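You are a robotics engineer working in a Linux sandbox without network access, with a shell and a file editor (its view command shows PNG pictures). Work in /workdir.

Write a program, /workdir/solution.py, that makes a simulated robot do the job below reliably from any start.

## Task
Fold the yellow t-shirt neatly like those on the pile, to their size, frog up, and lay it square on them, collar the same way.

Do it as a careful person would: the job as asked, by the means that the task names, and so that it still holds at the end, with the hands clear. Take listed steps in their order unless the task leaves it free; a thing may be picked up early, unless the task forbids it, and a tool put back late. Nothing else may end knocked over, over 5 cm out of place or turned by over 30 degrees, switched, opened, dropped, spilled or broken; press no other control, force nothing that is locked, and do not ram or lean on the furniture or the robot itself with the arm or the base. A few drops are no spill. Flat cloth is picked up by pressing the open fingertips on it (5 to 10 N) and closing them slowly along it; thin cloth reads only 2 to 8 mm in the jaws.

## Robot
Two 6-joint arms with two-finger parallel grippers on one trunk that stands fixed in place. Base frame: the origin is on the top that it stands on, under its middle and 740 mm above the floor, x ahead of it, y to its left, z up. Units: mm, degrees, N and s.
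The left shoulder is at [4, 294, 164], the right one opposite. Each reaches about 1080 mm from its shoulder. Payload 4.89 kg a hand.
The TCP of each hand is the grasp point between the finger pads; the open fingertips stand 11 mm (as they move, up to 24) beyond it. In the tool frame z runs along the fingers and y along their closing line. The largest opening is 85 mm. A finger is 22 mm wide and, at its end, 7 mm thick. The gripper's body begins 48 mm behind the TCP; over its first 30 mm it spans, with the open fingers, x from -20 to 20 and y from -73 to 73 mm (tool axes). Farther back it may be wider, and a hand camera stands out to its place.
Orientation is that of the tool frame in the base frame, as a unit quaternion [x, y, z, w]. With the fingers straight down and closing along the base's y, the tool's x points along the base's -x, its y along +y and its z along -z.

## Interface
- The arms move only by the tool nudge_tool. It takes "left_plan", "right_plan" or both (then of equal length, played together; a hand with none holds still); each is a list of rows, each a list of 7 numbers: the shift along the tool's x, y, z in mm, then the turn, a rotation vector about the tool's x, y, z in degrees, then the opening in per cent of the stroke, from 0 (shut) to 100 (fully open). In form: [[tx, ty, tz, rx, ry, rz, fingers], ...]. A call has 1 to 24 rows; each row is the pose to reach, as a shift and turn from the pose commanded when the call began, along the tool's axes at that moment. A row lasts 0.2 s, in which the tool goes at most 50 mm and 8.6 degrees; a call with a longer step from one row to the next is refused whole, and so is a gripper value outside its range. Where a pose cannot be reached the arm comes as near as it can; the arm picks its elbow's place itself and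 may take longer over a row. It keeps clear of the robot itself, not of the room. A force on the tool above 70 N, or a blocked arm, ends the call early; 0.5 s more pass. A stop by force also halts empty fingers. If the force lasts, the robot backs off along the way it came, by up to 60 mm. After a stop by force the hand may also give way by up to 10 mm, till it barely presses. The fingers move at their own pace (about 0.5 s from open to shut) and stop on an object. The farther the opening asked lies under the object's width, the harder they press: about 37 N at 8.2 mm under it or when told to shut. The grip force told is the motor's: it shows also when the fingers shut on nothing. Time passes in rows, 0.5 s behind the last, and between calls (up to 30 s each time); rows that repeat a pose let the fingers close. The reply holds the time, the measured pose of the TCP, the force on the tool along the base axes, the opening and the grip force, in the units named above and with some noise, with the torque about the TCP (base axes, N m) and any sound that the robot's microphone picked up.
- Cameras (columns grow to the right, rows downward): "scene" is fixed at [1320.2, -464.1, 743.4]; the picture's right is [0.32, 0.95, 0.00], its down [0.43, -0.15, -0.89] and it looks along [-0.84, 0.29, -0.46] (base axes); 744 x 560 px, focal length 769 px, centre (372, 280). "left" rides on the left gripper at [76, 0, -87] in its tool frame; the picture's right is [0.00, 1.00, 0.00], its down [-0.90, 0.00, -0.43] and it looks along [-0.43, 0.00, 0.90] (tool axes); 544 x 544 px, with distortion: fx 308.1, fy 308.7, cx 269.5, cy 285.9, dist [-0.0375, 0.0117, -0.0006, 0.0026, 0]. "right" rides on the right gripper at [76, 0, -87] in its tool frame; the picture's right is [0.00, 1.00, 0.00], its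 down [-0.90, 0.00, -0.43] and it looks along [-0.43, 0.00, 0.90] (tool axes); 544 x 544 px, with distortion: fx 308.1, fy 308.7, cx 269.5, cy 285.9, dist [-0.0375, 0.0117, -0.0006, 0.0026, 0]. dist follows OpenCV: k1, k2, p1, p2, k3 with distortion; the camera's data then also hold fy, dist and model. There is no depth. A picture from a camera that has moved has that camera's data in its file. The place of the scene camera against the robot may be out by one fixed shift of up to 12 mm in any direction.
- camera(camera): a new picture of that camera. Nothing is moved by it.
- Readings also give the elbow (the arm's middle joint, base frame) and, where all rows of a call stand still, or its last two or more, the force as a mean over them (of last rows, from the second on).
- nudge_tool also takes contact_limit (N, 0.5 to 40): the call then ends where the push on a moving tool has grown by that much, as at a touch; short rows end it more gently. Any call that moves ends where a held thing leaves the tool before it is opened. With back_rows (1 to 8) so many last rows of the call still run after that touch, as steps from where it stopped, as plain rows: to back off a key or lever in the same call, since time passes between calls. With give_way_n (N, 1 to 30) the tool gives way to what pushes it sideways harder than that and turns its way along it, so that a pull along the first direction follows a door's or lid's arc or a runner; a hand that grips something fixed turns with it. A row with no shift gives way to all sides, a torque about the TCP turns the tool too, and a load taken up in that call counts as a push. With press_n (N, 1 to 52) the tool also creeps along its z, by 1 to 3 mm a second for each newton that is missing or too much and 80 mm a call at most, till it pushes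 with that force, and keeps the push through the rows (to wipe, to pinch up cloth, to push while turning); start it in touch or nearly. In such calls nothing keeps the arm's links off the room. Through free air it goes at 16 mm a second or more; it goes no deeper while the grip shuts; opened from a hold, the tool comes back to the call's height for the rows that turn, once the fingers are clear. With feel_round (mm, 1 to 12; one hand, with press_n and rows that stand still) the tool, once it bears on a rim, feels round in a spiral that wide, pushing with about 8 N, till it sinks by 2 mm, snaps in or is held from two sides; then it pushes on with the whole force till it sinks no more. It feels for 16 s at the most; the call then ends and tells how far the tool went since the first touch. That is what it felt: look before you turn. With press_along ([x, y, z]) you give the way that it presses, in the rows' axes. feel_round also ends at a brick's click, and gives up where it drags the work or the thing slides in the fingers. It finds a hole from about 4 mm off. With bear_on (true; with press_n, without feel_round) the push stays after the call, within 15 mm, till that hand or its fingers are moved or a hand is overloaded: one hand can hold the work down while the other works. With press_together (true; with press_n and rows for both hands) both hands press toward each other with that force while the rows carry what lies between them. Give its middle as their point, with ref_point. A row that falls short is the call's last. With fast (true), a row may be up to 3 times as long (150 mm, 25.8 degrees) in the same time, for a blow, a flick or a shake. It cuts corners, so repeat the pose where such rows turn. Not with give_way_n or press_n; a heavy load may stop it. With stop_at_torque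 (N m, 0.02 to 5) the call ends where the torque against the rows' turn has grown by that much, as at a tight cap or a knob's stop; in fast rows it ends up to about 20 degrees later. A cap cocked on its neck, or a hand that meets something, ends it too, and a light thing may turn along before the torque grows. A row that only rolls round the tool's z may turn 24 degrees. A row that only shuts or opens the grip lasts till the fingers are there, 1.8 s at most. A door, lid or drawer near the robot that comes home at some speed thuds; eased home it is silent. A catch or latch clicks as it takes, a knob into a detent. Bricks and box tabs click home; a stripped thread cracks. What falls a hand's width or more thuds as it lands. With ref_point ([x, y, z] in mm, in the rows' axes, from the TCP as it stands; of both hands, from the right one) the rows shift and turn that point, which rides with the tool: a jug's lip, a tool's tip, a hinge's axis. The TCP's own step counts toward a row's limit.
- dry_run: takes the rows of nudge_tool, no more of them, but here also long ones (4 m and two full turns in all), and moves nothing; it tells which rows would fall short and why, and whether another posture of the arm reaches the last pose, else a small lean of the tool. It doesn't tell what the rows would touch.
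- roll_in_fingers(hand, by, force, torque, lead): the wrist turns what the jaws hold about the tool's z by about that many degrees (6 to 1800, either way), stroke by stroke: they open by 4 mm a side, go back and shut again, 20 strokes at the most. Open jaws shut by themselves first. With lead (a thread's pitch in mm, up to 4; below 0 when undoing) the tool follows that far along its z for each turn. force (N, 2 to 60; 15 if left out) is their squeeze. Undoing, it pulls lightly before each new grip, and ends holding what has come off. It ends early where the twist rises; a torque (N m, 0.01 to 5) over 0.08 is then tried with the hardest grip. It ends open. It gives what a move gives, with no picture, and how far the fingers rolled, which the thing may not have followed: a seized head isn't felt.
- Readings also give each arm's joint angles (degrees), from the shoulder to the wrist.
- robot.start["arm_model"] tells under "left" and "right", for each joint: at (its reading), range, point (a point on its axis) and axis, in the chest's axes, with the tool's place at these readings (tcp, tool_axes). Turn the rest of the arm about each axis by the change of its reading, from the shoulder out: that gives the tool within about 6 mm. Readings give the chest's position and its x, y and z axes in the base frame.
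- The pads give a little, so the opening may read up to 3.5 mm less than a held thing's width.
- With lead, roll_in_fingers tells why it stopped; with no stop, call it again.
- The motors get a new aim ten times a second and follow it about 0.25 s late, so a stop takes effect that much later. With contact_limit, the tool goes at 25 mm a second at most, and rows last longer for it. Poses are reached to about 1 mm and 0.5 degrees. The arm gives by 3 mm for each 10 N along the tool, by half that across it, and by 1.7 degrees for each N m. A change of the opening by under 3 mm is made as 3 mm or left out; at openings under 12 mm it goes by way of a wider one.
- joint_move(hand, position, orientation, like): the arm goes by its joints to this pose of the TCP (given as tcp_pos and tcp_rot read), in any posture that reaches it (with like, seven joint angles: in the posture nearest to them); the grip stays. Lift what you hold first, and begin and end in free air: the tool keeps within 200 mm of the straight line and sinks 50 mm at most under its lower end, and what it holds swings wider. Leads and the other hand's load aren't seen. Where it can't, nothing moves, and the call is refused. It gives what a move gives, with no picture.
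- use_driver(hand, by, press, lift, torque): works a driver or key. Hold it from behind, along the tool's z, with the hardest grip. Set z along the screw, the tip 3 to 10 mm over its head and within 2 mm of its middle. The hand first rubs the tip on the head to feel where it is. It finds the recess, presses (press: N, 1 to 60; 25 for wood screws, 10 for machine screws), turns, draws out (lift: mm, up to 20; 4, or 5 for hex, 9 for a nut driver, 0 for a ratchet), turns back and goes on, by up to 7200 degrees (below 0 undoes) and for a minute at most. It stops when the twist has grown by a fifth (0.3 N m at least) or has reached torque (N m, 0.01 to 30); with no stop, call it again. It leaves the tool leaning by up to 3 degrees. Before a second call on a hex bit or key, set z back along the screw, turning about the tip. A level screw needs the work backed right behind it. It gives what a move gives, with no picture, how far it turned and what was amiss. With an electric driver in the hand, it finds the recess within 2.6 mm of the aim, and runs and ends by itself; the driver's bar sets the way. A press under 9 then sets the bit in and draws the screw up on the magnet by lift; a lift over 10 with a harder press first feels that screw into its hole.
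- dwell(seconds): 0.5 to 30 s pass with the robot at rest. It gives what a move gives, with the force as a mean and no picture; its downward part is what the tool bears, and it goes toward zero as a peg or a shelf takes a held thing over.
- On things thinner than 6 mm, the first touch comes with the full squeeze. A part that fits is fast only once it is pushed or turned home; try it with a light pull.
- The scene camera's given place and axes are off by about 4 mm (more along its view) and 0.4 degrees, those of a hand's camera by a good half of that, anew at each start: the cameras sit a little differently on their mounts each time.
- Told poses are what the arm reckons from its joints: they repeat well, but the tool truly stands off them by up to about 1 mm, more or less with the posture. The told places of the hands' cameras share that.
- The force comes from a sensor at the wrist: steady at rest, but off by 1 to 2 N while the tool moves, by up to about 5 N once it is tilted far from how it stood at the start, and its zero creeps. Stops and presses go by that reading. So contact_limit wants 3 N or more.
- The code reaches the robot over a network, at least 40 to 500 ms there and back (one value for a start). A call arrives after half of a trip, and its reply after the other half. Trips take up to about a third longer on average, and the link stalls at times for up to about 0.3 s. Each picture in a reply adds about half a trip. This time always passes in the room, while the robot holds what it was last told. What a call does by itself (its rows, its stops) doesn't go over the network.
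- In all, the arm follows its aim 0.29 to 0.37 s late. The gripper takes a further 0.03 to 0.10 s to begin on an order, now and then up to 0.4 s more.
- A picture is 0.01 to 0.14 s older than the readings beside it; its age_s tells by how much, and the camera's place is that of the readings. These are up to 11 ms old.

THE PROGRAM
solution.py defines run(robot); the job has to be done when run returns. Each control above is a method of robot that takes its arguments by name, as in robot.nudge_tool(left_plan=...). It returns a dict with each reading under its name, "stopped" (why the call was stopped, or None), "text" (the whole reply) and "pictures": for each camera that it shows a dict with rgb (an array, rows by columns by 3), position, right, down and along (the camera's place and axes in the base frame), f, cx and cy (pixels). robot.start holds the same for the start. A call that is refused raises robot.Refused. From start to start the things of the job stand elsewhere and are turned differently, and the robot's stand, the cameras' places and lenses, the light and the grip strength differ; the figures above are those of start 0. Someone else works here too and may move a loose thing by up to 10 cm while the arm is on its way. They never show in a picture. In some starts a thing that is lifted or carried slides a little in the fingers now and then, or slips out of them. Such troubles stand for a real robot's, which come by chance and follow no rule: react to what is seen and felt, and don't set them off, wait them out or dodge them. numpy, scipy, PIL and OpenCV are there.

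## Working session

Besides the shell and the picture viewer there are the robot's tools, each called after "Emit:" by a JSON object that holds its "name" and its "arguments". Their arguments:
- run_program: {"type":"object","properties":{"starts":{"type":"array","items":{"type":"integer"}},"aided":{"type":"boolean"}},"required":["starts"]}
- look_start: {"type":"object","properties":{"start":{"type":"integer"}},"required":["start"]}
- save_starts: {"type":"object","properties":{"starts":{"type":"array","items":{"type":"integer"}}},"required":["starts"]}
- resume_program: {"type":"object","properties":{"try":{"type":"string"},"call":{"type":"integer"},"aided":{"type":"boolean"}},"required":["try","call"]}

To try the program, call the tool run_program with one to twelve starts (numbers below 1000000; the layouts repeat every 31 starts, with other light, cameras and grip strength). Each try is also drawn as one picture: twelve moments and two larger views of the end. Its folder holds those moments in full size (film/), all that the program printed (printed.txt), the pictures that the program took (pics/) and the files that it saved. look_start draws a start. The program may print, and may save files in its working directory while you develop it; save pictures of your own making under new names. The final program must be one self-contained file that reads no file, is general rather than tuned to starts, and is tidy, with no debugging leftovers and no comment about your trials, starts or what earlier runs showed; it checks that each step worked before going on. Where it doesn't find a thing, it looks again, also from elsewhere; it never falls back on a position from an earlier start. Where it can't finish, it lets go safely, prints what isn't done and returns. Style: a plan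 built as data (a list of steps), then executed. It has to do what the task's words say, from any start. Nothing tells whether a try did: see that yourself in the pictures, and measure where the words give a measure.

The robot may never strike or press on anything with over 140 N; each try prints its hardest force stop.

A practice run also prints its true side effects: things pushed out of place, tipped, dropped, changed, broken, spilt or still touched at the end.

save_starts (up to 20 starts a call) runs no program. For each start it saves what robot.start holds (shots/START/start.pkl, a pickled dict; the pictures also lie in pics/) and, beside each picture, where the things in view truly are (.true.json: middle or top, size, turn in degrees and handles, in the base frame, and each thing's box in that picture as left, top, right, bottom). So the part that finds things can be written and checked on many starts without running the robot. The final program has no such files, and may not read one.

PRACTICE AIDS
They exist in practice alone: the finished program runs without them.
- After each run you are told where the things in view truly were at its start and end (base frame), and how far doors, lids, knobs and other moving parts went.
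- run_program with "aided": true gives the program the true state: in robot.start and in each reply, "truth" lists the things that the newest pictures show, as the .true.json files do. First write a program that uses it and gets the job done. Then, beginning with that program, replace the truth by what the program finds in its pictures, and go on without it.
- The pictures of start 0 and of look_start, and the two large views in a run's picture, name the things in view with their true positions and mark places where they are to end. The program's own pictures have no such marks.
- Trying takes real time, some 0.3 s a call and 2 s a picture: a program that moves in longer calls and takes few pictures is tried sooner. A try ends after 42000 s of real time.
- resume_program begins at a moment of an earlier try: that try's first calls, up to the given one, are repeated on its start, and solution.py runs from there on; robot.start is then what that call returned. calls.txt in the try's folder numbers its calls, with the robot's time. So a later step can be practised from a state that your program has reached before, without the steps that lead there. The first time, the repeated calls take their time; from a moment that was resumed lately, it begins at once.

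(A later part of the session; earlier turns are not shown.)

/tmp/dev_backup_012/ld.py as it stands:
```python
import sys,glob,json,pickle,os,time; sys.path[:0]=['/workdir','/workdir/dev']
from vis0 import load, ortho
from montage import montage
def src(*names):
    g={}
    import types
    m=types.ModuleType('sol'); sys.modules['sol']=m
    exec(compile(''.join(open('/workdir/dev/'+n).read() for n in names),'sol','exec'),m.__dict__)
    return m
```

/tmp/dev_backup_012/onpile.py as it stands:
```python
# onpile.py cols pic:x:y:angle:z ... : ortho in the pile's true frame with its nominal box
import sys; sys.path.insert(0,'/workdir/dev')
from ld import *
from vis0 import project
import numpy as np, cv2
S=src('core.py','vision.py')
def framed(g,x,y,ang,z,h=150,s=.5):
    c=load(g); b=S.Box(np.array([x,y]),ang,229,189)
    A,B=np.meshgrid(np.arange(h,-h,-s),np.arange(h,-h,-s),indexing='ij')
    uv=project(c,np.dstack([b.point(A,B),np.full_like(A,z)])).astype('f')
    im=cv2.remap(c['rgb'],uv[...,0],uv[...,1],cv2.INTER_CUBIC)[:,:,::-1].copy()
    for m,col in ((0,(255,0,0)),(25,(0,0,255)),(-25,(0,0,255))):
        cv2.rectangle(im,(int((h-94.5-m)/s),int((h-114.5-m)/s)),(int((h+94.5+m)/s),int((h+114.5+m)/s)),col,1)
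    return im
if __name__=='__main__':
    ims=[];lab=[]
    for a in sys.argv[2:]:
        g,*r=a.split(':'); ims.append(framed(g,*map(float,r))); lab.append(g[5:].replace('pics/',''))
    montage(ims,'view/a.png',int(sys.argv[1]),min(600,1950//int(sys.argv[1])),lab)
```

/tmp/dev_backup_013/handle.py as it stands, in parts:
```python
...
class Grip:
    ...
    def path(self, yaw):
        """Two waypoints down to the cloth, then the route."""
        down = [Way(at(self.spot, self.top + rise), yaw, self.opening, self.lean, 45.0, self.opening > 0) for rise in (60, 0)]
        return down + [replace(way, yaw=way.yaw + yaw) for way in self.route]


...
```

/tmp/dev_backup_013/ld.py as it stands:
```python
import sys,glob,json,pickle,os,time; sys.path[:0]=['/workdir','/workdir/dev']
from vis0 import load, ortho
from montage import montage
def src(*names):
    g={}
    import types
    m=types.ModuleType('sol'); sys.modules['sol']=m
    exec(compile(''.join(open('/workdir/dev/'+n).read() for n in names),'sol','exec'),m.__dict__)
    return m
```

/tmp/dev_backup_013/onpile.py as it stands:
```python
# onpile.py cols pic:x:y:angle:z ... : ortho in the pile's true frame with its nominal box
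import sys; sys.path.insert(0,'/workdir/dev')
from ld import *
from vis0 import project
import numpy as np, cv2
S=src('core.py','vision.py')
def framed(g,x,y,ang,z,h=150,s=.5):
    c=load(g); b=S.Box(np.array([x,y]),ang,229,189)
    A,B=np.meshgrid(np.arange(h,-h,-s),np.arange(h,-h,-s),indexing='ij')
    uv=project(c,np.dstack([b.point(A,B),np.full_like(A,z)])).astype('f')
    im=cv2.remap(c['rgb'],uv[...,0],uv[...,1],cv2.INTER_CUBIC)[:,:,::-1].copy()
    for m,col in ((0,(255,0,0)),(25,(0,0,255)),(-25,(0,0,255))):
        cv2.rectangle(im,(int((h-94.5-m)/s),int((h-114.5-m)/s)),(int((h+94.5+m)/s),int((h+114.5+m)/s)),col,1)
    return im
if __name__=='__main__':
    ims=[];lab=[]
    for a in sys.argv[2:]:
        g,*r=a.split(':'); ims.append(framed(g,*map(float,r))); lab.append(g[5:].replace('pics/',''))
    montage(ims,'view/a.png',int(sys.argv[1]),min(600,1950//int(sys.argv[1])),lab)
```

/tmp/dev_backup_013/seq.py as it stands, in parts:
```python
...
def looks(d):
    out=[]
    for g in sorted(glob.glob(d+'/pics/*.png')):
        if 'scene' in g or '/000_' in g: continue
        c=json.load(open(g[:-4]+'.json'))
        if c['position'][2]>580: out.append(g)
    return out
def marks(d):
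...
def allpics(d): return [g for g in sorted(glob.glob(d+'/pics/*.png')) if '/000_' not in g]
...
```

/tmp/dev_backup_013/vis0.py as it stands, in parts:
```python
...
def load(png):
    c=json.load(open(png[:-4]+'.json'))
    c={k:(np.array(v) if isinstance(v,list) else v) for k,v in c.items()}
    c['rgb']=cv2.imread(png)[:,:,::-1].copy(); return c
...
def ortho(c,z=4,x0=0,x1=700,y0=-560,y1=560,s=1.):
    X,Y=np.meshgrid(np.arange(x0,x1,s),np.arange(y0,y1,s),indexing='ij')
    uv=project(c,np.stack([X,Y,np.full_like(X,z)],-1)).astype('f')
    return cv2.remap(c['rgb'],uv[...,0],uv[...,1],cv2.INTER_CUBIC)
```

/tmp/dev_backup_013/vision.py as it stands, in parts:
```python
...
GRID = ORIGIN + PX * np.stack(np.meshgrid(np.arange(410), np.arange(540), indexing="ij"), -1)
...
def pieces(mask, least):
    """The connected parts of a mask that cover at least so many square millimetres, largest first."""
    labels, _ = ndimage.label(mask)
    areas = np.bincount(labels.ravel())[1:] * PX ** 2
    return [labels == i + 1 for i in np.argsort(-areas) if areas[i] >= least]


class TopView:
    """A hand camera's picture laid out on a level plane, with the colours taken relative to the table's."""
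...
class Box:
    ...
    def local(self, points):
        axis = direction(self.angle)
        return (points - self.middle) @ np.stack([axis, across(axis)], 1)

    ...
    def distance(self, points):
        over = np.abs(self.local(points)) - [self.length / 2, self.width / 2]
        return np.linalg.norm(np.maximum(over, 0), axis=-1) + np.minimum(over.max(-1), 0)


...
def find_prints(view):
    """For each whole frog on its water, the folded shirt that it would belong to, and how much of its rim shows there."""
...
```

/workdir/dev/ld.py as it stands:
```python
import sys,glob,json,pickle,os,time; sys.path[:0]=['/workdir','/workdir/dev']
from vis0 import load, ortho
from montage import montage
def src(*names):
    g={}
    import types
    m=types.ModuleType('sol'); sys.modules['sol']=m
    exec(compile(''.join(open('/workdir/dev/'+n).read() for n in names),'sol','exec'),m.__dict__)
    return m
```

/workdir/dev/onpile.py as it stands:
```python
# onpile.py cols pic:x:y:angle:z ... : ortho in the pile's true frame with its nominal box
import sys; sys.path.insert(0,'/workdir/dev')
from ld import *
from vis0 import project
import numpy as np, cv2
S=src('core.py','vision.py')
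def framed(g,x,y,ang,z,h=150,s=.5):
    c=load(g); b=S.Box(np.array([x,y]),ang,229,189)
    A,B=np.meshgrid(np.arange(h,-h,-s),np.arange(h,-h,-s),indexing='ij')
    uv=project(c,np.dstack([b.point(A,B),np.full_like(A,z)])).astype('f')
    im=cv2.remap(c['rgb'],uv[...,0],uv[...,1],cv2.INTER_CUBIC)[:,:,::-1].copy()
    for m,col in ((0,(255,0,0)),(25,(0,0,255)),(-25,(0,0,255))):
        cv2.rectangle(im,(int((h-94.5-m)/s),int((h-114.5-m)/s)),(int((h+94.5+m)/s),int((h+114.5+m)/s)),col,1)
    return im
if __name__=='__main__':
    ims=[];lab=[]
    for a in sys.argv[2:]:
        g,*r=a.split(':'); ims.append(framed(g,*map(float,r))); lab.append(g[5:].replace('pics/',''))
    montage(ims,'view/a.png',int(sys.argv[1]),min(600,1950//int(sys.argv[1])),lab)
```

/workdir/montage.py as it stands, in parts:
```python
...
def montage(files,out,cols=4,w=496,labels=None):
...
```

```bash
cd /workdir && grep -h "^halved" runs/013_*/log.txt; python3 - <<'E'
import sys,re; sys.path.insert(0,'dev')
from seq import *
ims=[];lab=[]
for d in ['013_start31','013_start34','013_start38','013_start40','013_start48','013_start53']:
    d='runs/'+d; M=marks(d)
    for g in looks(d):
        k=M.get(g)
        if k and 'turn the' in k['t'] and k['g']:
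            x,y=np.mean([q[:2] for q in k['g']],0); x+=-70 if x>400 else 70; h=160
            im=ortho(load(g),x0=x-h,x1=x+h,y0=y-h,y1=y+h,s=h/240)[:,:,::-1].copy()
            im=np.clip((im.astype(float)-im.mean((0,1)))*1.6+140,0,255).astype('u1')
            for a,b,yaw in k['g']:
                e=26.5*np.array([-np.sin(np.radians(yaw)),np.cos(np.radians(yaw))]); P=lambda q:(int((q[1]-y+h)*240/h),int((q[0]-x+h)*240/h))
                for s in(1,-1): cv2.circle(im,P(np.array([a,b])+s*e),4,(255,0,0),1)
            ims.append(im); lab.append(g[5:])
montage(ims,'view/a.png',4,480,lab)
E
```

```text
halved -26.07400883592932 212.11399707680002 [ 8. 10. 11. 11.  9.  9.  9.  9.  8.  6.  2.  5.  5.  5.  5.  7.  7.  8.  8.  6.]
halved -29.481704479402126 198.52854044400328 [-1.  1.  5.  5.  7.  9. 11. 13. 13.  9.  9.  9.  9.  7.  7.  7.  7.  5.]
halved -20.17002701306683 216.66154726785217 [ 9. 13. 16. 18. 20. 24. 27. 29. 31. 25.  9.  9.  9.  8.  8.  6.  8. 13. 13.  5.]
halved -24.882113308695438 216.66154726785217 [19. 21. 24. 24. 26. 26. 29. 29. 27. 25. -3. -3.  1.  4.  6.  8.  9. 13. 13.  9.]
halved -28.869152834571807 211.53239789513833 [ 5.  5.  2. -1. -3. -4. -0.  3.  2. -4.  7. 12. 13. 15. 16. 16. 19. 21. 20.  0.]
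halved -18.568667205968673 206.96134472187538 [ 2.  3.  4.  5.  7.  8.  8.  9. 11.  9. 15. 18. 17. 14. 18. 17. 15. 12.]
halved -23.55243433666776 204.32172456341237 [-9. -7. -9. -9. -7. -3. -1.  1.  1.  9.  9.  7. 15. 15.  7.  9. 11. 11.]
halved -213.74805847361324 223.7712869934343 [-22. -20. -18. -16. -15. -14. -13. -13. -12. -12. -11. -11. -11. -11. -10. -10.  -9.  -9.  -9.  -9.  29.  48.  48.  43.  41.  40.  36.  30.  18.   8.  -4.  -4.  -4.  -2.  -1.  -0.   0.   0.  -0.
halved -21.503000243859486 216.34438516303223 [ -9. -10. -10. -10.  -9.  -9.  -8.  -7.  -7.  -6.  27.  36.  39.  41.  46.  51.  55.  55.  -1.  -1.]
```

View /workdir/view/a.png

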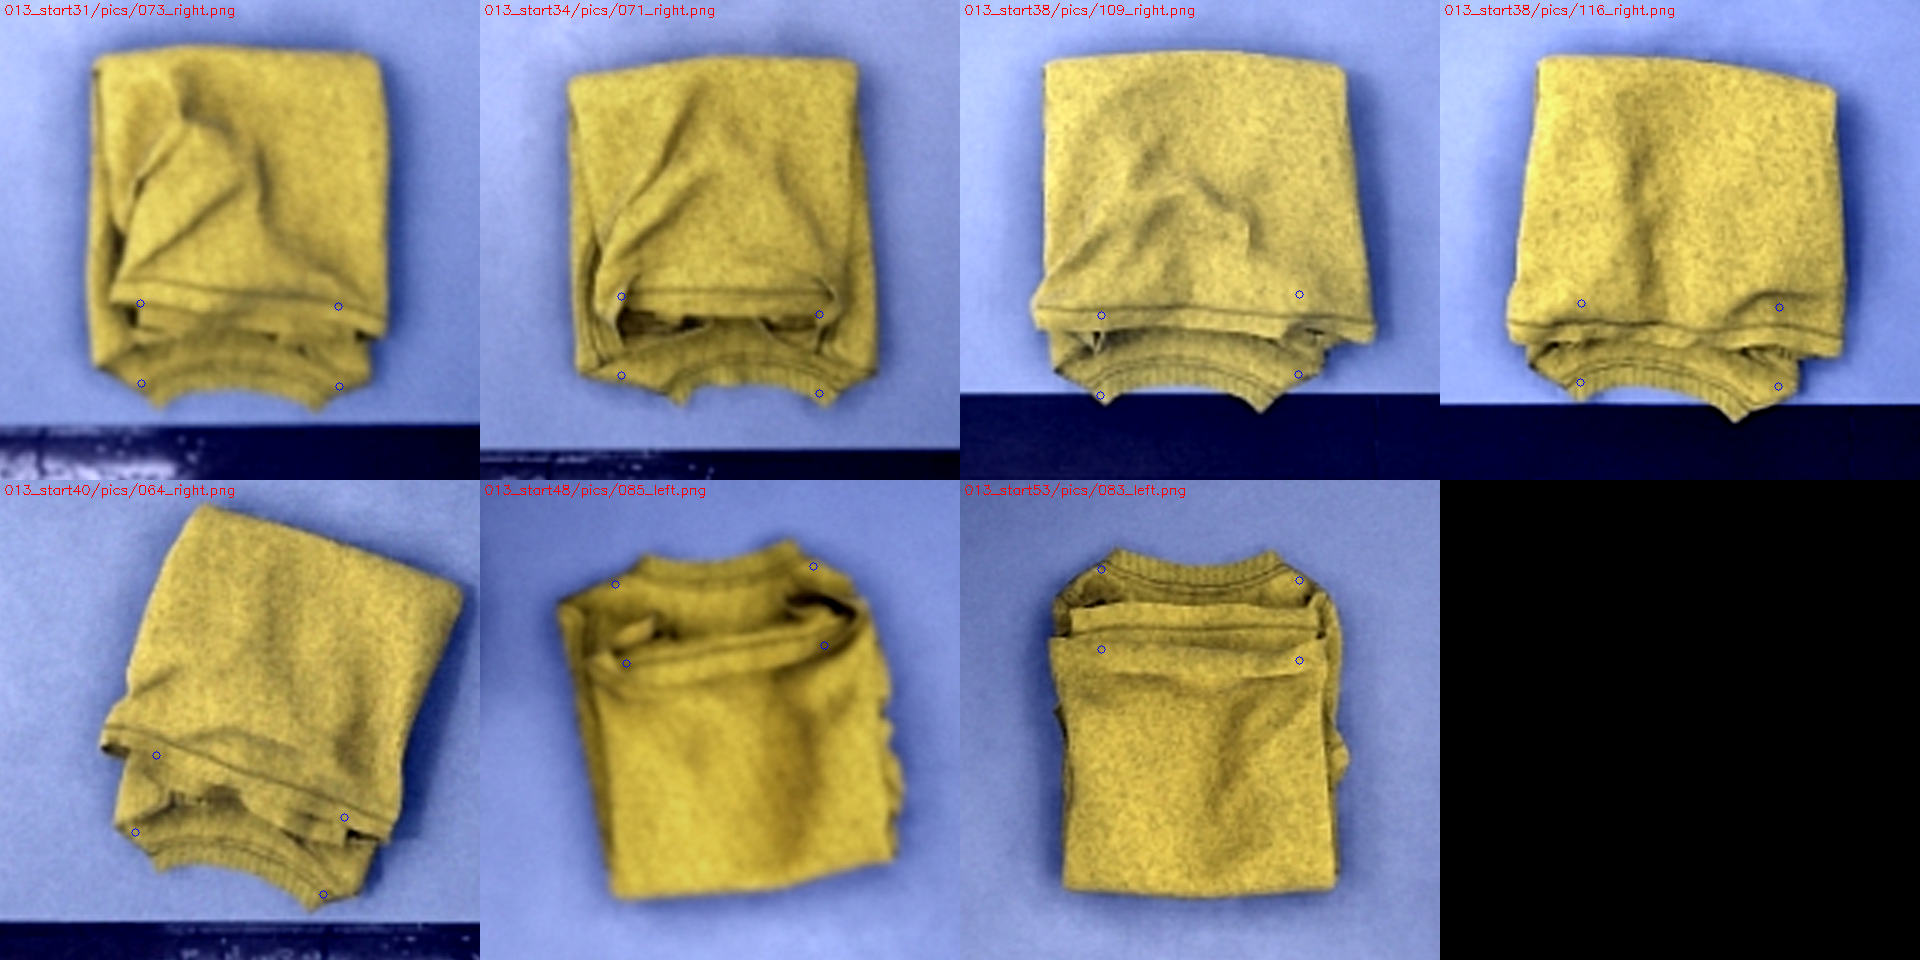

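```bash
cd /workdir && grep -o '"name": "folded[^}]*}' -h runs/013_start31/pics/*.json runs/013_start31/log.txt | head -3; ls runs/013_start31/pics | head -0; python3 dev/onpile.py 3 runs/013_start31/pics/005_left.png:299:287:215:38 runs/013_start31/pics/083_left.png:299:287:215:58 runs/013_start31/pics/090_left.png:299:287:215:58 runs/013_start53/pics/005_right.png:327:-313:-32:38 runs/013_start31/pics/005_left.png:299:287:215:30 runs/013_start31/pics/005_left.png:299:287:215:46; ls runs/013_start53/pics | head -12
```

```text
000_left.json
000_left.png
000_right.json
000_right.png
000_scene.json
000_scene.png
002_left.json
002_left.png
003_right.json
003_right.png
005_right.json
005_right.png
```

View /workdir/view/a.png

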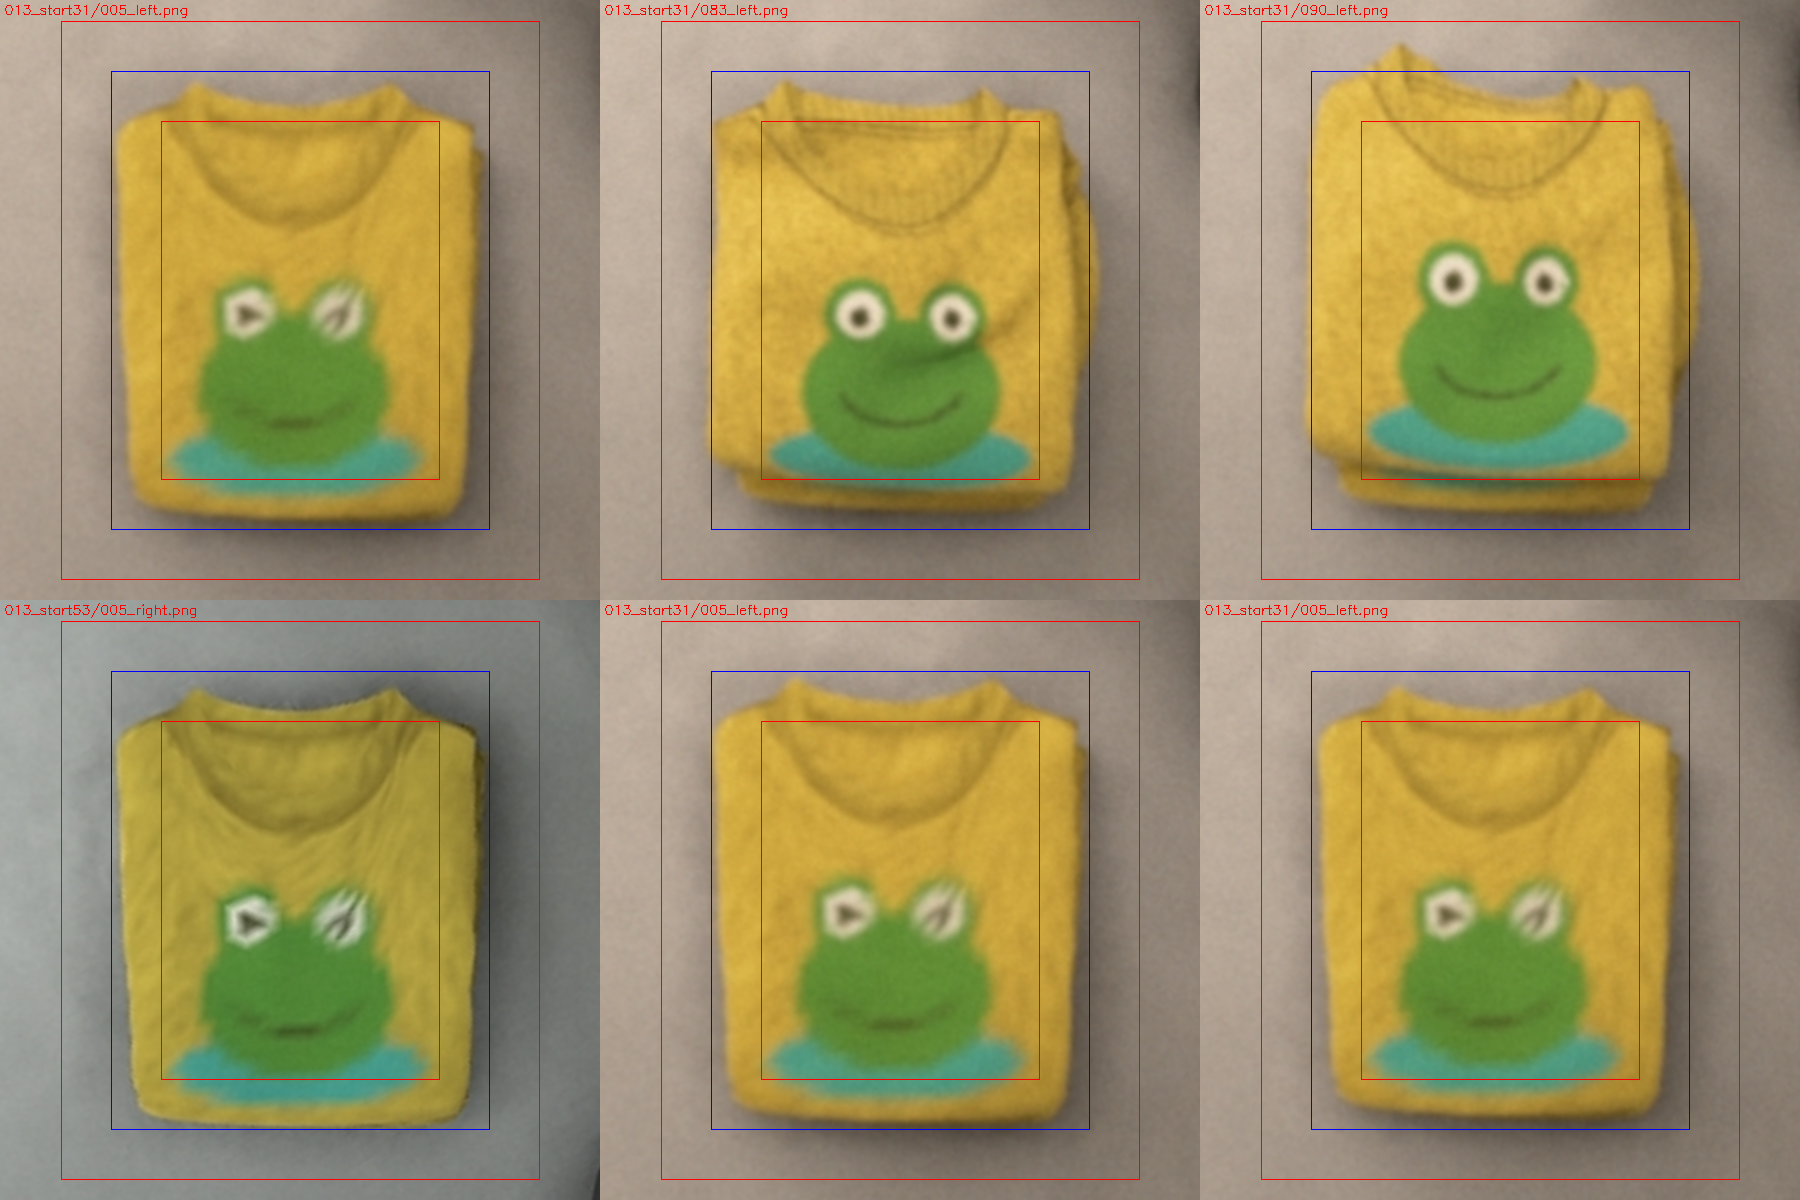

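```bash
cd /workdir && sed -n 175,275p dev/job8.py; cat dev/r1.py dev/r2.py dev/r3.py; grep -v " tip \| pic " runs/012_start27/log.txt | cut -c1-200
```

```text
    def lay_by_shoulders(self, body):
        middle, travel = self.place_for(SHIRT - [SHIRT_LENGTH / 2, 0], self.folding_heading(), 25, 400)
        axis = direction(body.angle)
        mode = self.variant // 2 % 3
        aside, slant, least = [(92, 59, 11), (112, 59, 11), (100, 25, 5)][mode]
        grips = [edge_grip(self.shirt, body.point(body.length / 2 + 30, sign * aside), -axis, body.angle - sign * slant, least)
                 for sign in (1, -1)]
        along = np.mean([body.local(spot)[0] for spot, _ in grips])
        up = self.face_up()
        self.lay_by_two(grips, middle + along * travel, travel, along + body.length / 2 + 10, front=-axis if up else axis,
                        lean=35.0 if up else -25.0 * (self.variant // 6 % 2))

    def spread(self):
        """One more move toward a shirt that lies flat."""
        body, off = find_body(self.shirt)
        hem = find_hem(self.view, self.shirt)
        rim = outline(self.shirt)
        ends = farthest_pair(self.shirt)
        last = self.moves[-1] if self.moves else None
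        note("body", body, "off %.0f" % off, "hem", hem, "ends", ends, "area", self.shirt.sum() * PX ** 2, "up", self.face_up())
        if body and body.length > 380 and off < 25 and last != "shoulders":
            move = "shoulders", self.lay_by_shoulders, body
        elif hem or body and body.length > 350:
            move = "hem", self.lay_by_hem, hem or [rim[(rim @ direction(body.angle + turn)).argmax()] for turn in (135, -135)]
        elif last == "ends":
            deepest = rim[(rim @ self.travel).argmin()]
            move = "deepest", self.lay_by_ends, (deepest, rim[np.linalg.norm(rim - deepest, axis=1).argmax()])
        elif last not in (None, "deepest") and np.linalg.norm(ends[0] - ends[1]) > 320:
            move = "ends", self.lay_by_ends, ends
        else:
            move = "one", self.lay_by_one, rim[np.linalg.norm(rim - GRID[self.shirt].mean(0), axis=1).argmax()]
        name, action, where = move
        note("MOVE", name)
        self.moves.append(None)
        action(where)
        self.moves[-1] = name

    def lies_flat(self):
        body, off = find_body(self.shirt)
        if body is None or self.face_up() or abs(wrap(body.angle - self.folding_heading())) > 45:
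            return False
        aside = body.local(outline(self.shirt))[:, 1]
        note("flat?", body, "off %.1f" % off, "sleeves", aside.min(), aside.max())
        self.body = body
        return body.length > 405 and off < 10 and min(aside.max(), -aside.min()) > 190

    # ---- folding

    def fold_side(self, sign):
        body = self.body
        rim = outline(self.shirt)
        along, aside = body.local(rim).T
        inward = -sign * across(direction(body.angle))
        crease = body.point(0.0, sign * (self.pile.width / 2 + 2))
        tips = rim[(sign * aside - along).argmax()], rim[np.where(along > -20, sign * aside, 0).argmax()]
        grips = [tip_grip(self.shirt, tip) for tip in tips]
        self.arms.move(self.take([(0, [Grip(spot, closing, folding(spot, closing, crease, inward, 7.0), top=5)
                                       for spot, closing in grips])]))

    def overhang(self, sign):
        """How far the shirt stands out beyond the line of this side's fold."""
        along, aside = self.body.local(outline(self.shirt)).T
        profile = [np.max(sign * aside[np.abs(along - a) < 25], initial=0) - self.pile.width / 2 for a in np.arange(-190, 200, 47)]
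        note("profile", sign, np.array(profile))
        return max(profile)

    def fold_half(self):
        strip = fit_box(self.view, self.shirt, self.body.angle, 8.0)
        note("strip", strip)
        rim = outline(self.shirt)
        axis = direction(strip.angle)
        crease = strip.point(0.0)
        grips = [tip_grip(self.shirt, rim[(rim @ direction(strip.angle + turn)).argmax()]) for turn in (135, -135)]
        routes = [folding(spot, closing, crease - 8 * axis, axis, 15.0) for spot, closing in grips]
        self.arms.move(self.take([(0, [Grip(spot, closing, route, top=10) for (spot, closing), route in zip(grips, routes)])]))

    def lay_on_pile(self):
        packet = fit_box(self.view, self.shirt, self.body.angle, 20.0)
        note("packet", packet)
        out, travel = -direction(packet.angle), -direction(self.pile.angle)
        turn = wrap(self.pile.angle - heading(out))
        mode = self.variant % 4
        inset, opening, tilt, top, asides = [(24, 32.0, 0.0, 20, (1, -1)), (14, 50.0, 20.0, 4, (1, -1)), (14, 50.0, 20.0, 4, (0,)), (10, 50.0, 45.0, 3, (0,))][mode]
        spots = [packet.point(inset - packet.length / 2, sign * (packet.width / 2 - 22)) for sign in asides]
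        z, length = self.pile.height, packet.length - 8
        first, end = self.pile.point(self.pile.length / 2 - 5), self.pile.point(self.pile.length / 2 - length)
        start = np.mean(spots, 0)
        route = [Way(at(start, 45), 0.0, 0.0, out * tilt), Way(at(start - out * 60, 140), 0.0, 0.0),
                 Way(at(start - out * 130, length + z + 30), 0.0, 0.0),
                 Way(at((start - out * 130 + first) / 2, length + z + 35), turn / 2, 0.0),
                 Way(at(first, length + z + 25), turn, 0.0), Way(at(first, length + z - 10), turn, 0.0, speed=20)]
        route += [Way(at(first + travel * length * far, z + length * high + 6), turn, 0.0, travel * 45 * far, speed=30)
                  for far, high in ((0.3, 0.75), (0.7, 0.45))]
        route += [Way(at(end, z + 6), turn, 0.0, travel * 45, speed=20), Way(at(end, z + 4), turn, 30.0, travel * 45),
                  Way(at(end + travel * 35, z + 20), turn, 30.0, travel * 45), Way(at(end + travel * 35, z + 90), turn, 30.0)]
        routes = between(spots, route, np.linalg.norm(spots[0] - spots[1])) if len(spots) > 1 else [route]
        routes = self.take([(0, [Grip(spot, packet.angle, route, top, opening, out * tilt) for spot, route in zip(spots, routes)])])
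        self.arms.move(routes, upto=5)
        self.arms.picture("scene")
        self.arms.move({hand: route[5:] for hand, route in routes.items()})
def fold_side(job,body,sign,mode):
    out=across(direction(body.angle))*sign; f=90.
    loc=body.local(outline(job.shirt)); rim=outline(job.shirt)
    up=loc[:,0]>-20
    tip=rim[up][(loc[up,1]*sign).argmax()]
    spot,pointing=tip_grip(job.shirt,tip,35)
    al,a=body.local(spot)*[1,sign]
    hw=body.width/2; h0=-body.length/2
    # closing, opening, inset side, inset hem, release lean
    cl,op,si,hi,ln=[(90,28,18,18,45),(0,36,9,24,45),(45,32,14,14,45),(0,36,9,24,0)][mode]
    grips=[]
    for (x,a,closing,op,m) in ((h0+hi,hw-si,body.angle-sign*cl,op,op/2*np.sin(np.radians(cl))),(al,a,pointing+90,38,0)):
        r=a-f-m/2; P=lambda d,z: at(body.point(x,sign*d),z)
        route=[Way(P(a-0.3*r,0.7*r+8),0,0,-out*ln*.2,slack=21),Way(P(a-r,0.85*r+12),0,0,-out*ln*.5,slack=21),Way(P(a-1.7*r,0.5*r+14),0,0,-out*ln*.8,slack=21),
               Way(P(a-2*r,14),0,0,-out*ln,slack=14),Way(P(a-2*r,16),0,24,-out*ln,slack=14),Way(P(a-2*r-30,40),0,24,-out*ln,slack=21),Way(P(a-2*r-30,90),0,24)]
        grips.append(Grip(body.point(x,sign*a),closing,route,op))
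    routes=job.take([grips])
    job.arms.picture('left'); job.arms.picture('right')
    job.arms.move(routes,upto=4)
    job.arms.picture('left'); job.arms.picture('right'); job.arms.picture('scene')
    job.arms.move({h:r[4:] for h,r in routes.items()})
def run(robot):
    n=which(robot); note('start',n,time.time())
    job=Job(Logged(robot)); job.variant=[0,1,3,5,6,10,15,18,21,22,26,27].index(n)
    note('variant',job.variant)
    try:
        job.survey(); ok=job.spread(); print(ok)
        job.arms.picture('scene')
        if ok:
            fold_side(job,job.body,1,job.variant%4); job.look()
    except (Setback,robot.Refused) as e:
        note('END',repr(e)); print('END',repr(e))
    note('wall',time.time())
def attempt(job,f,*a):
    try: f(*a); ok=True
    except Setback as e:
        note('setback',e); job.let_go(); ok=False
    job.look(); return ok
def run(robot):
    n=which(robot); note('start',n,time.time())
    job=Job(Logged(robot)); job.variant=[0,1,3,5,6,10,15,18,21,22,26,27].index(n)
    note('variant',job.variant)
    try:
        job.survey(); job.look()
        for k in range(7):
            attempt(job,job.spread)
            if job.lies_flat() or (job.moves[-1]=='shoulders' and job.moves.count('shoulders')>1 and job.body): break
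        else:
            print('not flat',job.moves); return
        print(job.moves)
        for sign in (1,-1):
            note('STEP side',sign)
            attempt(job,job.fold_side,sign) or attempt(job,job.fold_side,sign); job.overhang(sign)
        note('STEP half'); attempt(job,job.fold_half) or attempt(job,job.fold_half)
        note('STEP pile')
        try: job.lay_on_pile()
        except Setback as e: note('setback',e); job.let_go()
        job.arms.travel({h:[w] for h,w in job.parking().items()})
        for c in ('left','right','scene'): job.arms.picture(c)
    except (Setback,robot.Refused) as e:
        note('END',repr(e)); print('END',repr(e))
    note('wall',time.time())
def run(robot):
    job=job27(robot)
    note('STEP pile'); job.lay_on_pile()
    inspect(job,'laid')
    touch(job,85,62,14,0); inspect(job,'patted')
    touch(job,70,66,13,20); inspect(job,'stroked')
    note('wall',time.time())
wall 1798447829.3133411
#1 t=150.7 (+1.5) real=4 rows=1  
STEP pile
packet -26.33910016215209 207.75730934865524 (np.float64(95.59101474556817), np.float64(-88.54549900882539)) 160.5964095108073
take 1 room 13 {'left': (array([591.3, -67.3]), -99), 'right': (array([ 572.6, -198. ]), 81)}
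#4 t=157.5 (+6.8) real=26 rows=16  
#5 t=160.1 (+2.6) real=84 rows=4 {'press_n': 7.0} 
#6 t=163.4 (+3.3) real=133 rows=11  
#8 t=168.9 (+5.5) real=180 rows=18  
#9 t=173.5 (+4.6) real=184 rows=17  
INSPECT laid
#10 t=177.6 (+4.1) real=13 rows=15  
#13 t=183.2 (+5.6) real=14 rows=15  
#14 t=185.5 (+2.3) real=39 rows=6  
#15 t=187.2 (+1.7) real=55 rows=3  
INSPECT patted
#16 t=191.3 (+4.1) real=24 rows=15  
#19 t=196.9 (+5.6) real=14 rows=15  
#20 t=199.8 (+2.9) real=56 rows=9  
#21 t=201.6 (+1.8) real=50 rows=4  
INSPECT stroked
#22 t=205.7 (+4.1) real=13 rows=15  
wall 1798448760.1586704
```

```bash
cd /workdir && python3 - <<'E'
import sys,re; sys.path.insert(0,'dev')
from seq import *
S=src('core.py','vision.py')
np.set_printoptions(precision=1,suppress=True)
for d in ['013_start34','013_start44','013_start51','013_start31','013_start40']:
    for g in allpics('runs/'+d):
        c=load(g)
        z=4. if c['position'][2]>580 else 42.
        v=S.TopView(c,z)
        for b,s in S.find_prints(v):
            near=b.distance(S.GRID)<10
            w=b.local(S.GRID[v.water&near]); f=b.local(S.GRID[v.frog&near]); cl=[p for p in S.pieces(v.cloth,9000) if (p&v.frog&near).any()][0]; q=b.local(S.GRID[cl])
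            if z==4 and s>.3: continue
            print(g[5:],z,'rim %.2f'%s,'water w %.0f bottom %.0f'%(np.ptp(w[:,1]),w[:,0].min()),'frog w %.0f area %.0f top %.0f'%(np.ptp(f[:,1]),len(f)*4,f[:,0].max()),'cloth',q[:,0].min().round(),q[:,0].max().round(),np.ptp(q[:,1]).round())
E
```

```text
013_start34/pics/002_left.png 42.0 rim 0.77 water w 114 bottom -93 frog w 121 area 6176 top 10 cloth -111.0 108.0 180.0
013_start34/pics/005_left.png 42.0 rim 0.79 water w 114 bottom -93 frog w 122 area 6132 top 10 cloth -108.0 108.0 182.0
013_start34/pics/015_left.png 42.0 rim 0.79 water w 114 bottom -93 frog w 122 area 6084 top 11 cloth -109.0 109.0 182.0
013_start34/pics/026_left.png 42.0 rim 0.79 water w 114 bottom -93 frog w 122 area 6036 top 10 cloth -108.0 108.0 182.0
013_start34/pics/036_left.png 42.0 rim 0.83 water w 114 bottom -93 frog w 121 area 5928 top 10 cloth -108.0 108.0 182.0
013_start34/pics/036_left.png 42.0 rim 0.21 water w 110 bottom -93 frog w 112 area 5248 top 5 cloth -238.0 94.0 390.0
013_start34/pics/037_right.png 4.0 rim 0.10 water w 116 bottom -94 frog w 120 area 6212 top 7 cloth -342.0 106.0 445.0
013_start34/pics/046_left.png 42.0 rim 0.79 water w 114 bottom -93 frog w 121 area 6000 top 10 cloth -108.0 108.0 182.0
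013_start34/pics/054_left.png 42.0 rim 0.79 water w 114 bottom -93 frog w 121 area 6092 top 10 cloth -108.0 108.0 182.0
013_start34/pics/062_left.png 42.0 rim 0.79 water w 114 bottom -93 frog w 121 area 6108 top 10 cloth -108.0 108.0 182.0
013_start34/pics/070_left.png 42.0 rim 0.79 water w 114 bottom -93 frog w 121 area 6156 top 10 cloth -108.0 108.0 182.0
013_start34/pics/079_left.png 42.0 rim 0.52 water w 150 bottom -97 frog w 156 area 7224 top 12 cloth -154.0 112.0 229.0
013_start34/pics/080_right.png 4.0 rim 0.27 water w 130 bottom -94 frog w 138 area 6160 top 11 cloth -188.0 107.0 269.0
013_start44/pics/002_left.png 42.0 rim 0.81 water w 114 bottom -93 frog w 121 area 6216 top 9 cloth -107.0 110.0 184.0
013_start44/pics/005_left.png 42.0 rim 0.81 water w 115 bottom -93 frog w 120 area 6000 top 9 cloth -109.0 108.0 184.0
013_start44/pics/015_left.png 42.0 rim 0.81 water w 114 bottom -93 frog w 121 area 6004 top 10 cloth -109.0 109.0 184.0
013_start44/pics/027_left.png 42.0 rim 0.81 water w 114 bottom -93 frog w 121 area 6080 top 9 cloth -109.0 108.0 184.0
013_start44/pics/040_left.png 42.0 rim 0.79 water w 114 bottom -93 frog w 120 area 6016 top 9 cloth -108.0 325.0 472.0
013_start44/pics/040_left.png 42.0 rim 0.15 water w 112 bottom -89 frog w 108 area 5096 top 3 cloth -192.0 314.0 397.0
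013_start44/pics/041_right.png 4.0 rim 0.17 water w 120 bottom -93 frog w 124 area 6360 top 10 cloth -325.0 93.0 427.0
013_start44/pics/052_left.png 42.0 rim 0.81 water w 115 bottom -93 frog w 120 area 6104 top 9 cloth -109.0 109.0 184.0
013_start51/pics/002_left.png 42.0 rim 0.83 water w 115 bottom -93 frog w 120 area 6148 top 10 cloth -113.0 106.0 179.0
013_start51/pics/006_left.png 42.0 rim 0.79 water w 115 bottom -93 frog w 120 area 6132 top 10 cloth -108.0 108.0 182.0
013_start51/pics/016_left.png 42.0 rim 0.79 water w 115 bottom -93 frog w 120 area 6036 top 9 cloth -108.0 108.0 181.0
013_start51/pics/027_left.png 42.0 rim 0.77 water w 115 bottom -93 frog w 120 area 5936 top 10 cloth -108.0 109.0 181.0
013_start51/pics/027_left.png 42.0 rim 0.23 water w 107 bottom -90 frog w 110 area 4856 top 6 cloth -293.0 103.0 399.0
013_start51/pics/028_right.png 4.0 rim 0.27 water w 118 bottom -95 frog w 123 area 6640 top 10 cloth -318.0 113.0 444.0
013_start51/pics/039_left.png 42.0 rim 0.77 water w 115 bottom -93 frog w 120 area 6020 top 10 cloth -108.0 109.0 181.0
013_start51/pics/051_left.png 42.0 rim 0.77 water w 115 bottom -93 frog w 120 area 5980 top 10 cloth -108.0 108.0 181.0
013_start51/pics/051_left.png 42.0 rim 0.04 water w 107 bottom -89 frog w 110 area 5248 top 7 cloth -249.0 88.0 329.0
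013_start51/pics/052_right.png 4.0 rim 0.08 water w 113 bottom -91 frog w 117 area 5968 top 9 cloth -313.0 99.0 347.0
013_start51/pics/061_left.png 42.0 rim 0.81 water w 115 bottom -93 frog w 120 area 6136 top 10 cloth -108.0 109.0 182.0
013_start51/pics/070_left.png 42.0 rim 0.81 water w 115 bottom -93 frog w 120 area 6128 top 9 cloth -108.0 109.0 181.0
013_start51/pics/078_left.png 42.0 rim 0.77 water w 115 bottom -93 frog w 120 area 5940 top 10 cloth -108.0 108.0 181.0
013_start51/pics/082_left.png 42.0 rim 0.77 water w 115 bottom -93 frog w 120 area 5996 top 10 cloth -108.0 108.0 181.0
013_start51/pics/087_left.png 42.0 rim 0.77 water w 115 bottom -93 frog w 120 area 5988 top 10 cloth -108.0 108.0 181.0
013_start51/pics/091_left.png 42.0 rim 0.77 water w 115 bottom -93 frog w 120 area 5972 top 10 cloth -108.0 108.0 181.0
013_start31/pics/002_left.png 42.0 rim 0.81 water w 113 bottom -92 frog w 120 area 6140 top -5 cloth -111.0 108.0 178.0
013_start31/pics/005_left.png 42.0 rim 0.77 water w 114 bottom -93 frog w 121 area 6128 top 9 cloth -108.0 108.0 180.0
013_start31/pics/015_left.png 42.0 rim 0.77 water w 114 bottom -93 frog w 121 area 6104 top 10 cloth -108.0 109.0 180.0
013_start31/pics/026_left.png 42.0 rim 0.77 water w 114 bottom -93 frog w 120 area 6100 top 9 cloth -109.0 108.0 181.0
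013_start31/pics/038_left.png 42.0 rim 0.77 water w 114 bottom -93 frog w 120 area 6096 top -5 cloth -108.0 108.0 181.0
013_start31/pics/048_left.png 42.0 rim 0.81 water w 114 bottom -92 frog w 120 area 5936 top -5 cloth -108.0 108.0 181.0
013_start31/pics/056_left.png 42.0 rim 0.77 water w 114 bottom -93 frog w 121 area 6020 top -5 cloth -108.0 108.0 181.0
013_start31/pics/064_left.png 42.0 rim 0.77 water w 114 bottom -93 frog w 120 area 6112 top 9 cloth -109.0 108.0 181.0
013_start31/pics/072_left.png 42.0 rim 0.79 water w 114 bottom -93 frog w 121 area 6112 top 9 cloth -108.0 109.0 181.0
013_start31/pics/083_left.png 42.0 rim 0.85 water w 127 bottom -92 frog w 132 area 6896 top 15 cloth -107.0 119.0 206.0
013_start31/pics/084_right.png 4.0 rim 0.27 water w 90 bottom -115 frog w 137 area 7064 top 14 cloth -134.0 158.0 285.0
013_start31/pics/090_left.png 42.0 rim 0.73 water w 128 bottom -98 frog w 133 area 7516 top 17 cloth -122.0 119.0 203.0
013_start40/pics/002_left.png 42.0 rim 0.83 water w 114 bottom -92 frog w 120 area 6280 top 8 cloth -106.0 111.0 186.0
013_start40/pics/005_left.png 42.0 rim 0.83 water w 114 bottom -94 frog w 122 area 6268 top 9 cloth -106.0 111.0 188.0
013_start40/pics/015_left.png 42.0 rim 0.88 water w 114 bottom -94 frog w 120 area 6272 top 9 cloth -106.0 111.0 188.0
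013_start40/pics/027_left.png 42.0 rim 0.83 water w 114 bottom -93 frog w 120 area 6260 top 9 cloth -106.0 111.0 188.0
013_start40/pics/037_left.png 42.0 rim 0.83 water w 114 bottom -94 frog w 120 area 6280 top 9 cloth -106.0 111.0 188.0
013_start40/pics/045_left.png 42.0 rim 0.85 water w 114 bottom -93 frog w 120 area 6248 top 9 cloth -106.0 111.0 188.0
013_start40/pics/055_left.png 42.0 rim 0.83 water w 114 bottom -94 frog w 120 area 6256 top 9 cloth -106.0 111.0 188.0
013_start40/pics/063_left.png 42.0 rim 0.88 water w 114 bottom -94 frog w 120 area 6288 top 9 cloth -106.0 111.0 188.0
013_start40/pics/073_left.png 42.0 rim 0.48 water w 126 bottom -94 frog w 130 area 6424 top 13 cloth -95.0 135.0 208.0
013_start40/pics/074_right.png 4.0 rim 0.29 water w 132 bottom -96 frog w 136 area 6660 top 16 cloth -101.0 141.0 244.0
013_start40/pics/080_left.png 42.0 rim 0.77 water w 125 bottom -96 frog w 129 area 6932 top 16 cloth -98.0 127.0 197.0
```

```bash
cd /workdir && cut -c1-420 runs/012_start27/log.txt | head -40; ls runs/012_start27/pics runs/012_start27/film; grep "#61 pic\|#67 pic\|#53 pic" runs/013_start31/log.txt
```

```text
wall 1798447829.3133411
#1 t=150.7 (+1.5) real=4 rows=1  
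      left tip [487.6 269.6 397.7] yaw 0 lean [11.7 -0.2] F [-0.1, -0.5, 0.2] w 84.9 gf 0.1
      right tip [ 491.8 -150.6  543.1] yaw 0 lean [11.8  0.1] F [-0.2, 0.2, -1.4] w 84.9 gf 0.1
#2 pic left {"centre": [499.0, -117.0, 13.0], "corners": [[389.0, -198.0, 20.0], [592.0, -226.0, 13.0], [622.0, -53.0, 8.0], [416.0, -10.0, 14.0]], "top_z": 39.0, "own_corners": [[582.0, -165.0, 14.0], [588.0, -102.0, 13.0], [516.0, -68.0, 9.0], [519.0, -120.0, 31.0]], "lies_open": 0.29, "neck": [618.0, -137.0, 2.0]}
#3 pic right {"centre": [499.0, -117.0, 13.0], "corners": [[389.0, -198.0, 20.0], [592.0, -226.0, 13.0], [622.0, -53.0, 8.0], [416.0, -10.0, 14.0]], "top_z": 39.0, "own_corners": [[582.0, -165.0, 14.0], [588.0, -102.0, 13.0], [516.0, -68.0, 9.0], [519.0, -120.0, 31.0]], "lies_open": 0.29, "neck": [618.0, -137.0, 2.0]}
STEP pile
packet -26.33910016215209 207.75730934865524 (np.float64(95.59101474556817), np.float64(-88.54549900882539)) 160.5964095108073
take 1 room 13 {'left': (array([591.3, -67.3]), -99), 'right': (array([ 572.6, -198. ]), 81)}
#4 t=157.5 (+6.8) real=26 rows=16  
      left tip [592.7 -65.8  11.1] yaw -100 lean [ 9.6 -1.5] F [-0.2, 0.1, 0.7] w 49.9 gf 0.0
      right tip [ 575.3 -197.9   15.5] yaw 80 lean [  6.3 -21.4] F [-1.1, 0.2, -0.3] w 49.9 gf 0.0
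#5 t=160.1 (+2.6) real=84 rows=4 {'press_n': 7.0} 
      left tip [591.8 -66.6   5.5] yaw -100 lean [ 9.6 -1.5] F [-1.4, -1.0, 16.0] w 8.4 gf 20.4
      right tip [ 574.6 -194.3    8.8] yaw 81 lean [  6.4 -21.6] F [-3.0, 0.9, 14.5] w 7.8 gf 39.9
#6 t=163.4 (+3.3) real=133 rows=11  
      left tip [463.5 -45.9 234.2] yaw -100 lean [-0.2 -0.1] F [0.1, -0.5, 0.0] w 7.1 gf 14.4
      right tip [ 444.4 -178.2  238. ] yaw 81 lean [ -0.4 -18. ] F [-0.6, 1.0, -1.6] w 6.5 gf 35.2
#7 pic scene {"centre": [444.0, -111.0, 160.0], "corners": [[404.0, -204.0, 84.0], [447.0, -208.0, 235.0], [471.0, -26.0, 248.0], [428.0, -21.0, 69.0]], "top_z": 260.0, "own_corners": [[451.0, -150.0, 257.0], [461.0, -81.0, 251.0], [457.0, -63.0, 165.0], [427.0, -105.0, 184.0]], "lies_open": 0.09, "neck": [477.0, -117.0, 233.0]}
#8 t=168.9 (+5.5) real=180 rows=18  
      left tip [490.  253.6 184.6] yaw -107 lean [-12.7   4.7] F [0.3, 0.3, 0.1] w 7.1 gf 14.6
      right tip [455.1 126.3 186.9] yaw 74 lean [-19.2 -13.4] F [-0.1, 0.1, 0.3] w 6.5 gf 34.6
#9 t=173.5 (+4.6) real=184 rows=17  
      left tip [284.3 315.2 123.2] yaw -107 lean [0. 9.] F [0.0, 0.2, -0.2] w 30.1 gf 0.1
      right tip [250.  186.5 129.5] yaw 74 lean [-18.4  -9.1] F [-0.7, 0.1, -0.8] w 30.4 gf 0.0
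INSPECT laid
#10 t=177.6 (+4.1) real=13 rows=15  
      left tip [487.9 268.5 399.6] yaw 0 lean [11.8 -0.2] F [-0.1, -0.2, 0.1] w 85.2 gf 0.1
      right tip [336.8  73.8 108.4] yaw 74 lean [-12.3 -31.4] F [-0.7, 0.4, -0.9] w 85.2 gf 0.0
#11 pic left {"centre": [422.0, 203.0, 56.0], "corners": [[316.0, 143.0, 79.0], [483.0, 86.0, 45.0], [530.0, 267.0, 49.0], [341.0, 301.0, 50.0]], "top_z": 93.0, "own_corners": [[332.0, 193.0, 67.0], [353.0, 261.0, 80.0], [436.0, 244.0, 63.0], [404.0, 219.0, 46.0]], "lies_open": 0.25, "neck": [338.0, 233.0, 73.0]}
#12 pic right {"centre": [422.0, 203.0, 56.0], "corners": [[316.0, 143.0, 79.0], [483.0, 86.0, 45.0], [530.0, 267.0, 49.0], [341.0, 301.0, 50.0]], "top_z": 93.0, "own_corners": [[332.0, 193.0, 67.0], [353.0, 261.0, 80.0], [436.0, 244.0, 63.0], [404.0, 219.0, 46.0]], "lies_open": 0.25, "neck": [338.0, 233.0, 73.0]}
#13 t=183.2 (+5.6) real=14 rows=15  
      left tip [354.8 291.2 129.3] yaw -106 lean [-0.2 -0.3] F [0.1, 0.3, 0.4] w 0.0 gf 33.6
      right tip [317.4 171.4 134.1] yaw 74 lean [ -9.1 -18. ] F [0.4, -0.4, -1.2] w 0.0 gf 31.0
#14 t=185.5 (+2.3) real=39 rows=6  
      left tip [353.5 289.5  56.4] yaw -106 lean [-0.3 -0.4] F [0.3, 0.5, 1.0] w 0.0 gf 33.8
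      right tip [318.6 171.1  59.8] yaw 74 lean [ -9.1 -18. ] F [-0.2, 0.5, -0.4] w 0.0 gf 30.5
#15 t=187.2 (+1.7) real=55 rows=3  
      left tip [353.2 290.2 129.7] yaw -106 lean [-0.3 -0.4] F [-0.4, 0.2, 0.2] w 0.0 gf 33.8
      right tip [318.  170.  134.8] yaw 74 lean [ -9.1 -18. ] F [-0.8, -0.1, -1.8] w 0.0 gf 30.7
runs/012_start27/film:
00_88s.png
01_96s.png
02_109s.png
03_116s.png
04_124s.png
05_132s.png
06_149s.png
07_157s.png
08_164s.png
09_174s.png
10_197s.png
11_207s.png

runs/012_start27/pics:
083_scene.json
083_scene.png
085_left.json
085_left.png
086_right.json
086_right.png
091_scene.json
091_scene.png
096_left.json
096_left.png
097_right.json
097_right.png
103_left.json
103_left.png
104_right.json
104_right.png
110_left.json
110_left.png
111_right.json
111_right.png
#53 pic left {"centre": [504.0, -20.0, 14.0], "corners": [[404.0, 70.0, 5.0], [406.0, -108.0, 10.0], [609.0, -111.0, 8.0], [624.0, 64.0, 5.0]], "top_z": 48.0, "own_corners": [[574.0, -80.0, 29.0], [592.0, 26.0, 15.0], [536.0, -19.0, 13.0], [529.0, 1.0, 32.0]], "lies_open": 0.29, "neck": [626.0, -16.0, 2.0]}
#61 pic left {"centre": [301.0, 287.0, 58.0], "corners": [[184.0, 298.0, 79.0], [284.0, 163.0, 60.0], [419.0, 258.0, 56.0], [330.0, 411.0, 50.0]], "top_z": 84.0, "own_corners": [[269.0, 197.0, 60.0], [223.0, 276.0, 62.0], [280.0, 285.0, 61.0], [264.0, 282.0, 54.0]], "lies_open": 0.25, "neck": [225.0, 228.0, 65.0]}
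#67 pic left {"centre": [295.0, 283.0, 57.0], "corners": [[171.0, 290.0, 50.0], [260.0, 156.0, 53.0], [416.0, 257.0, 48.0], [324.0, 407.0, 57.0]], "top_z": 80.0, "own_corners": [[257.0, 189.0, 52.0], [216.0, 270.0, 59.0], [274.0, 281.0, 61.0], [260.0, 279.0, 52.0]], "lies_open": 0.26, "neck": [216.0, 223.0, 50.0]}
```

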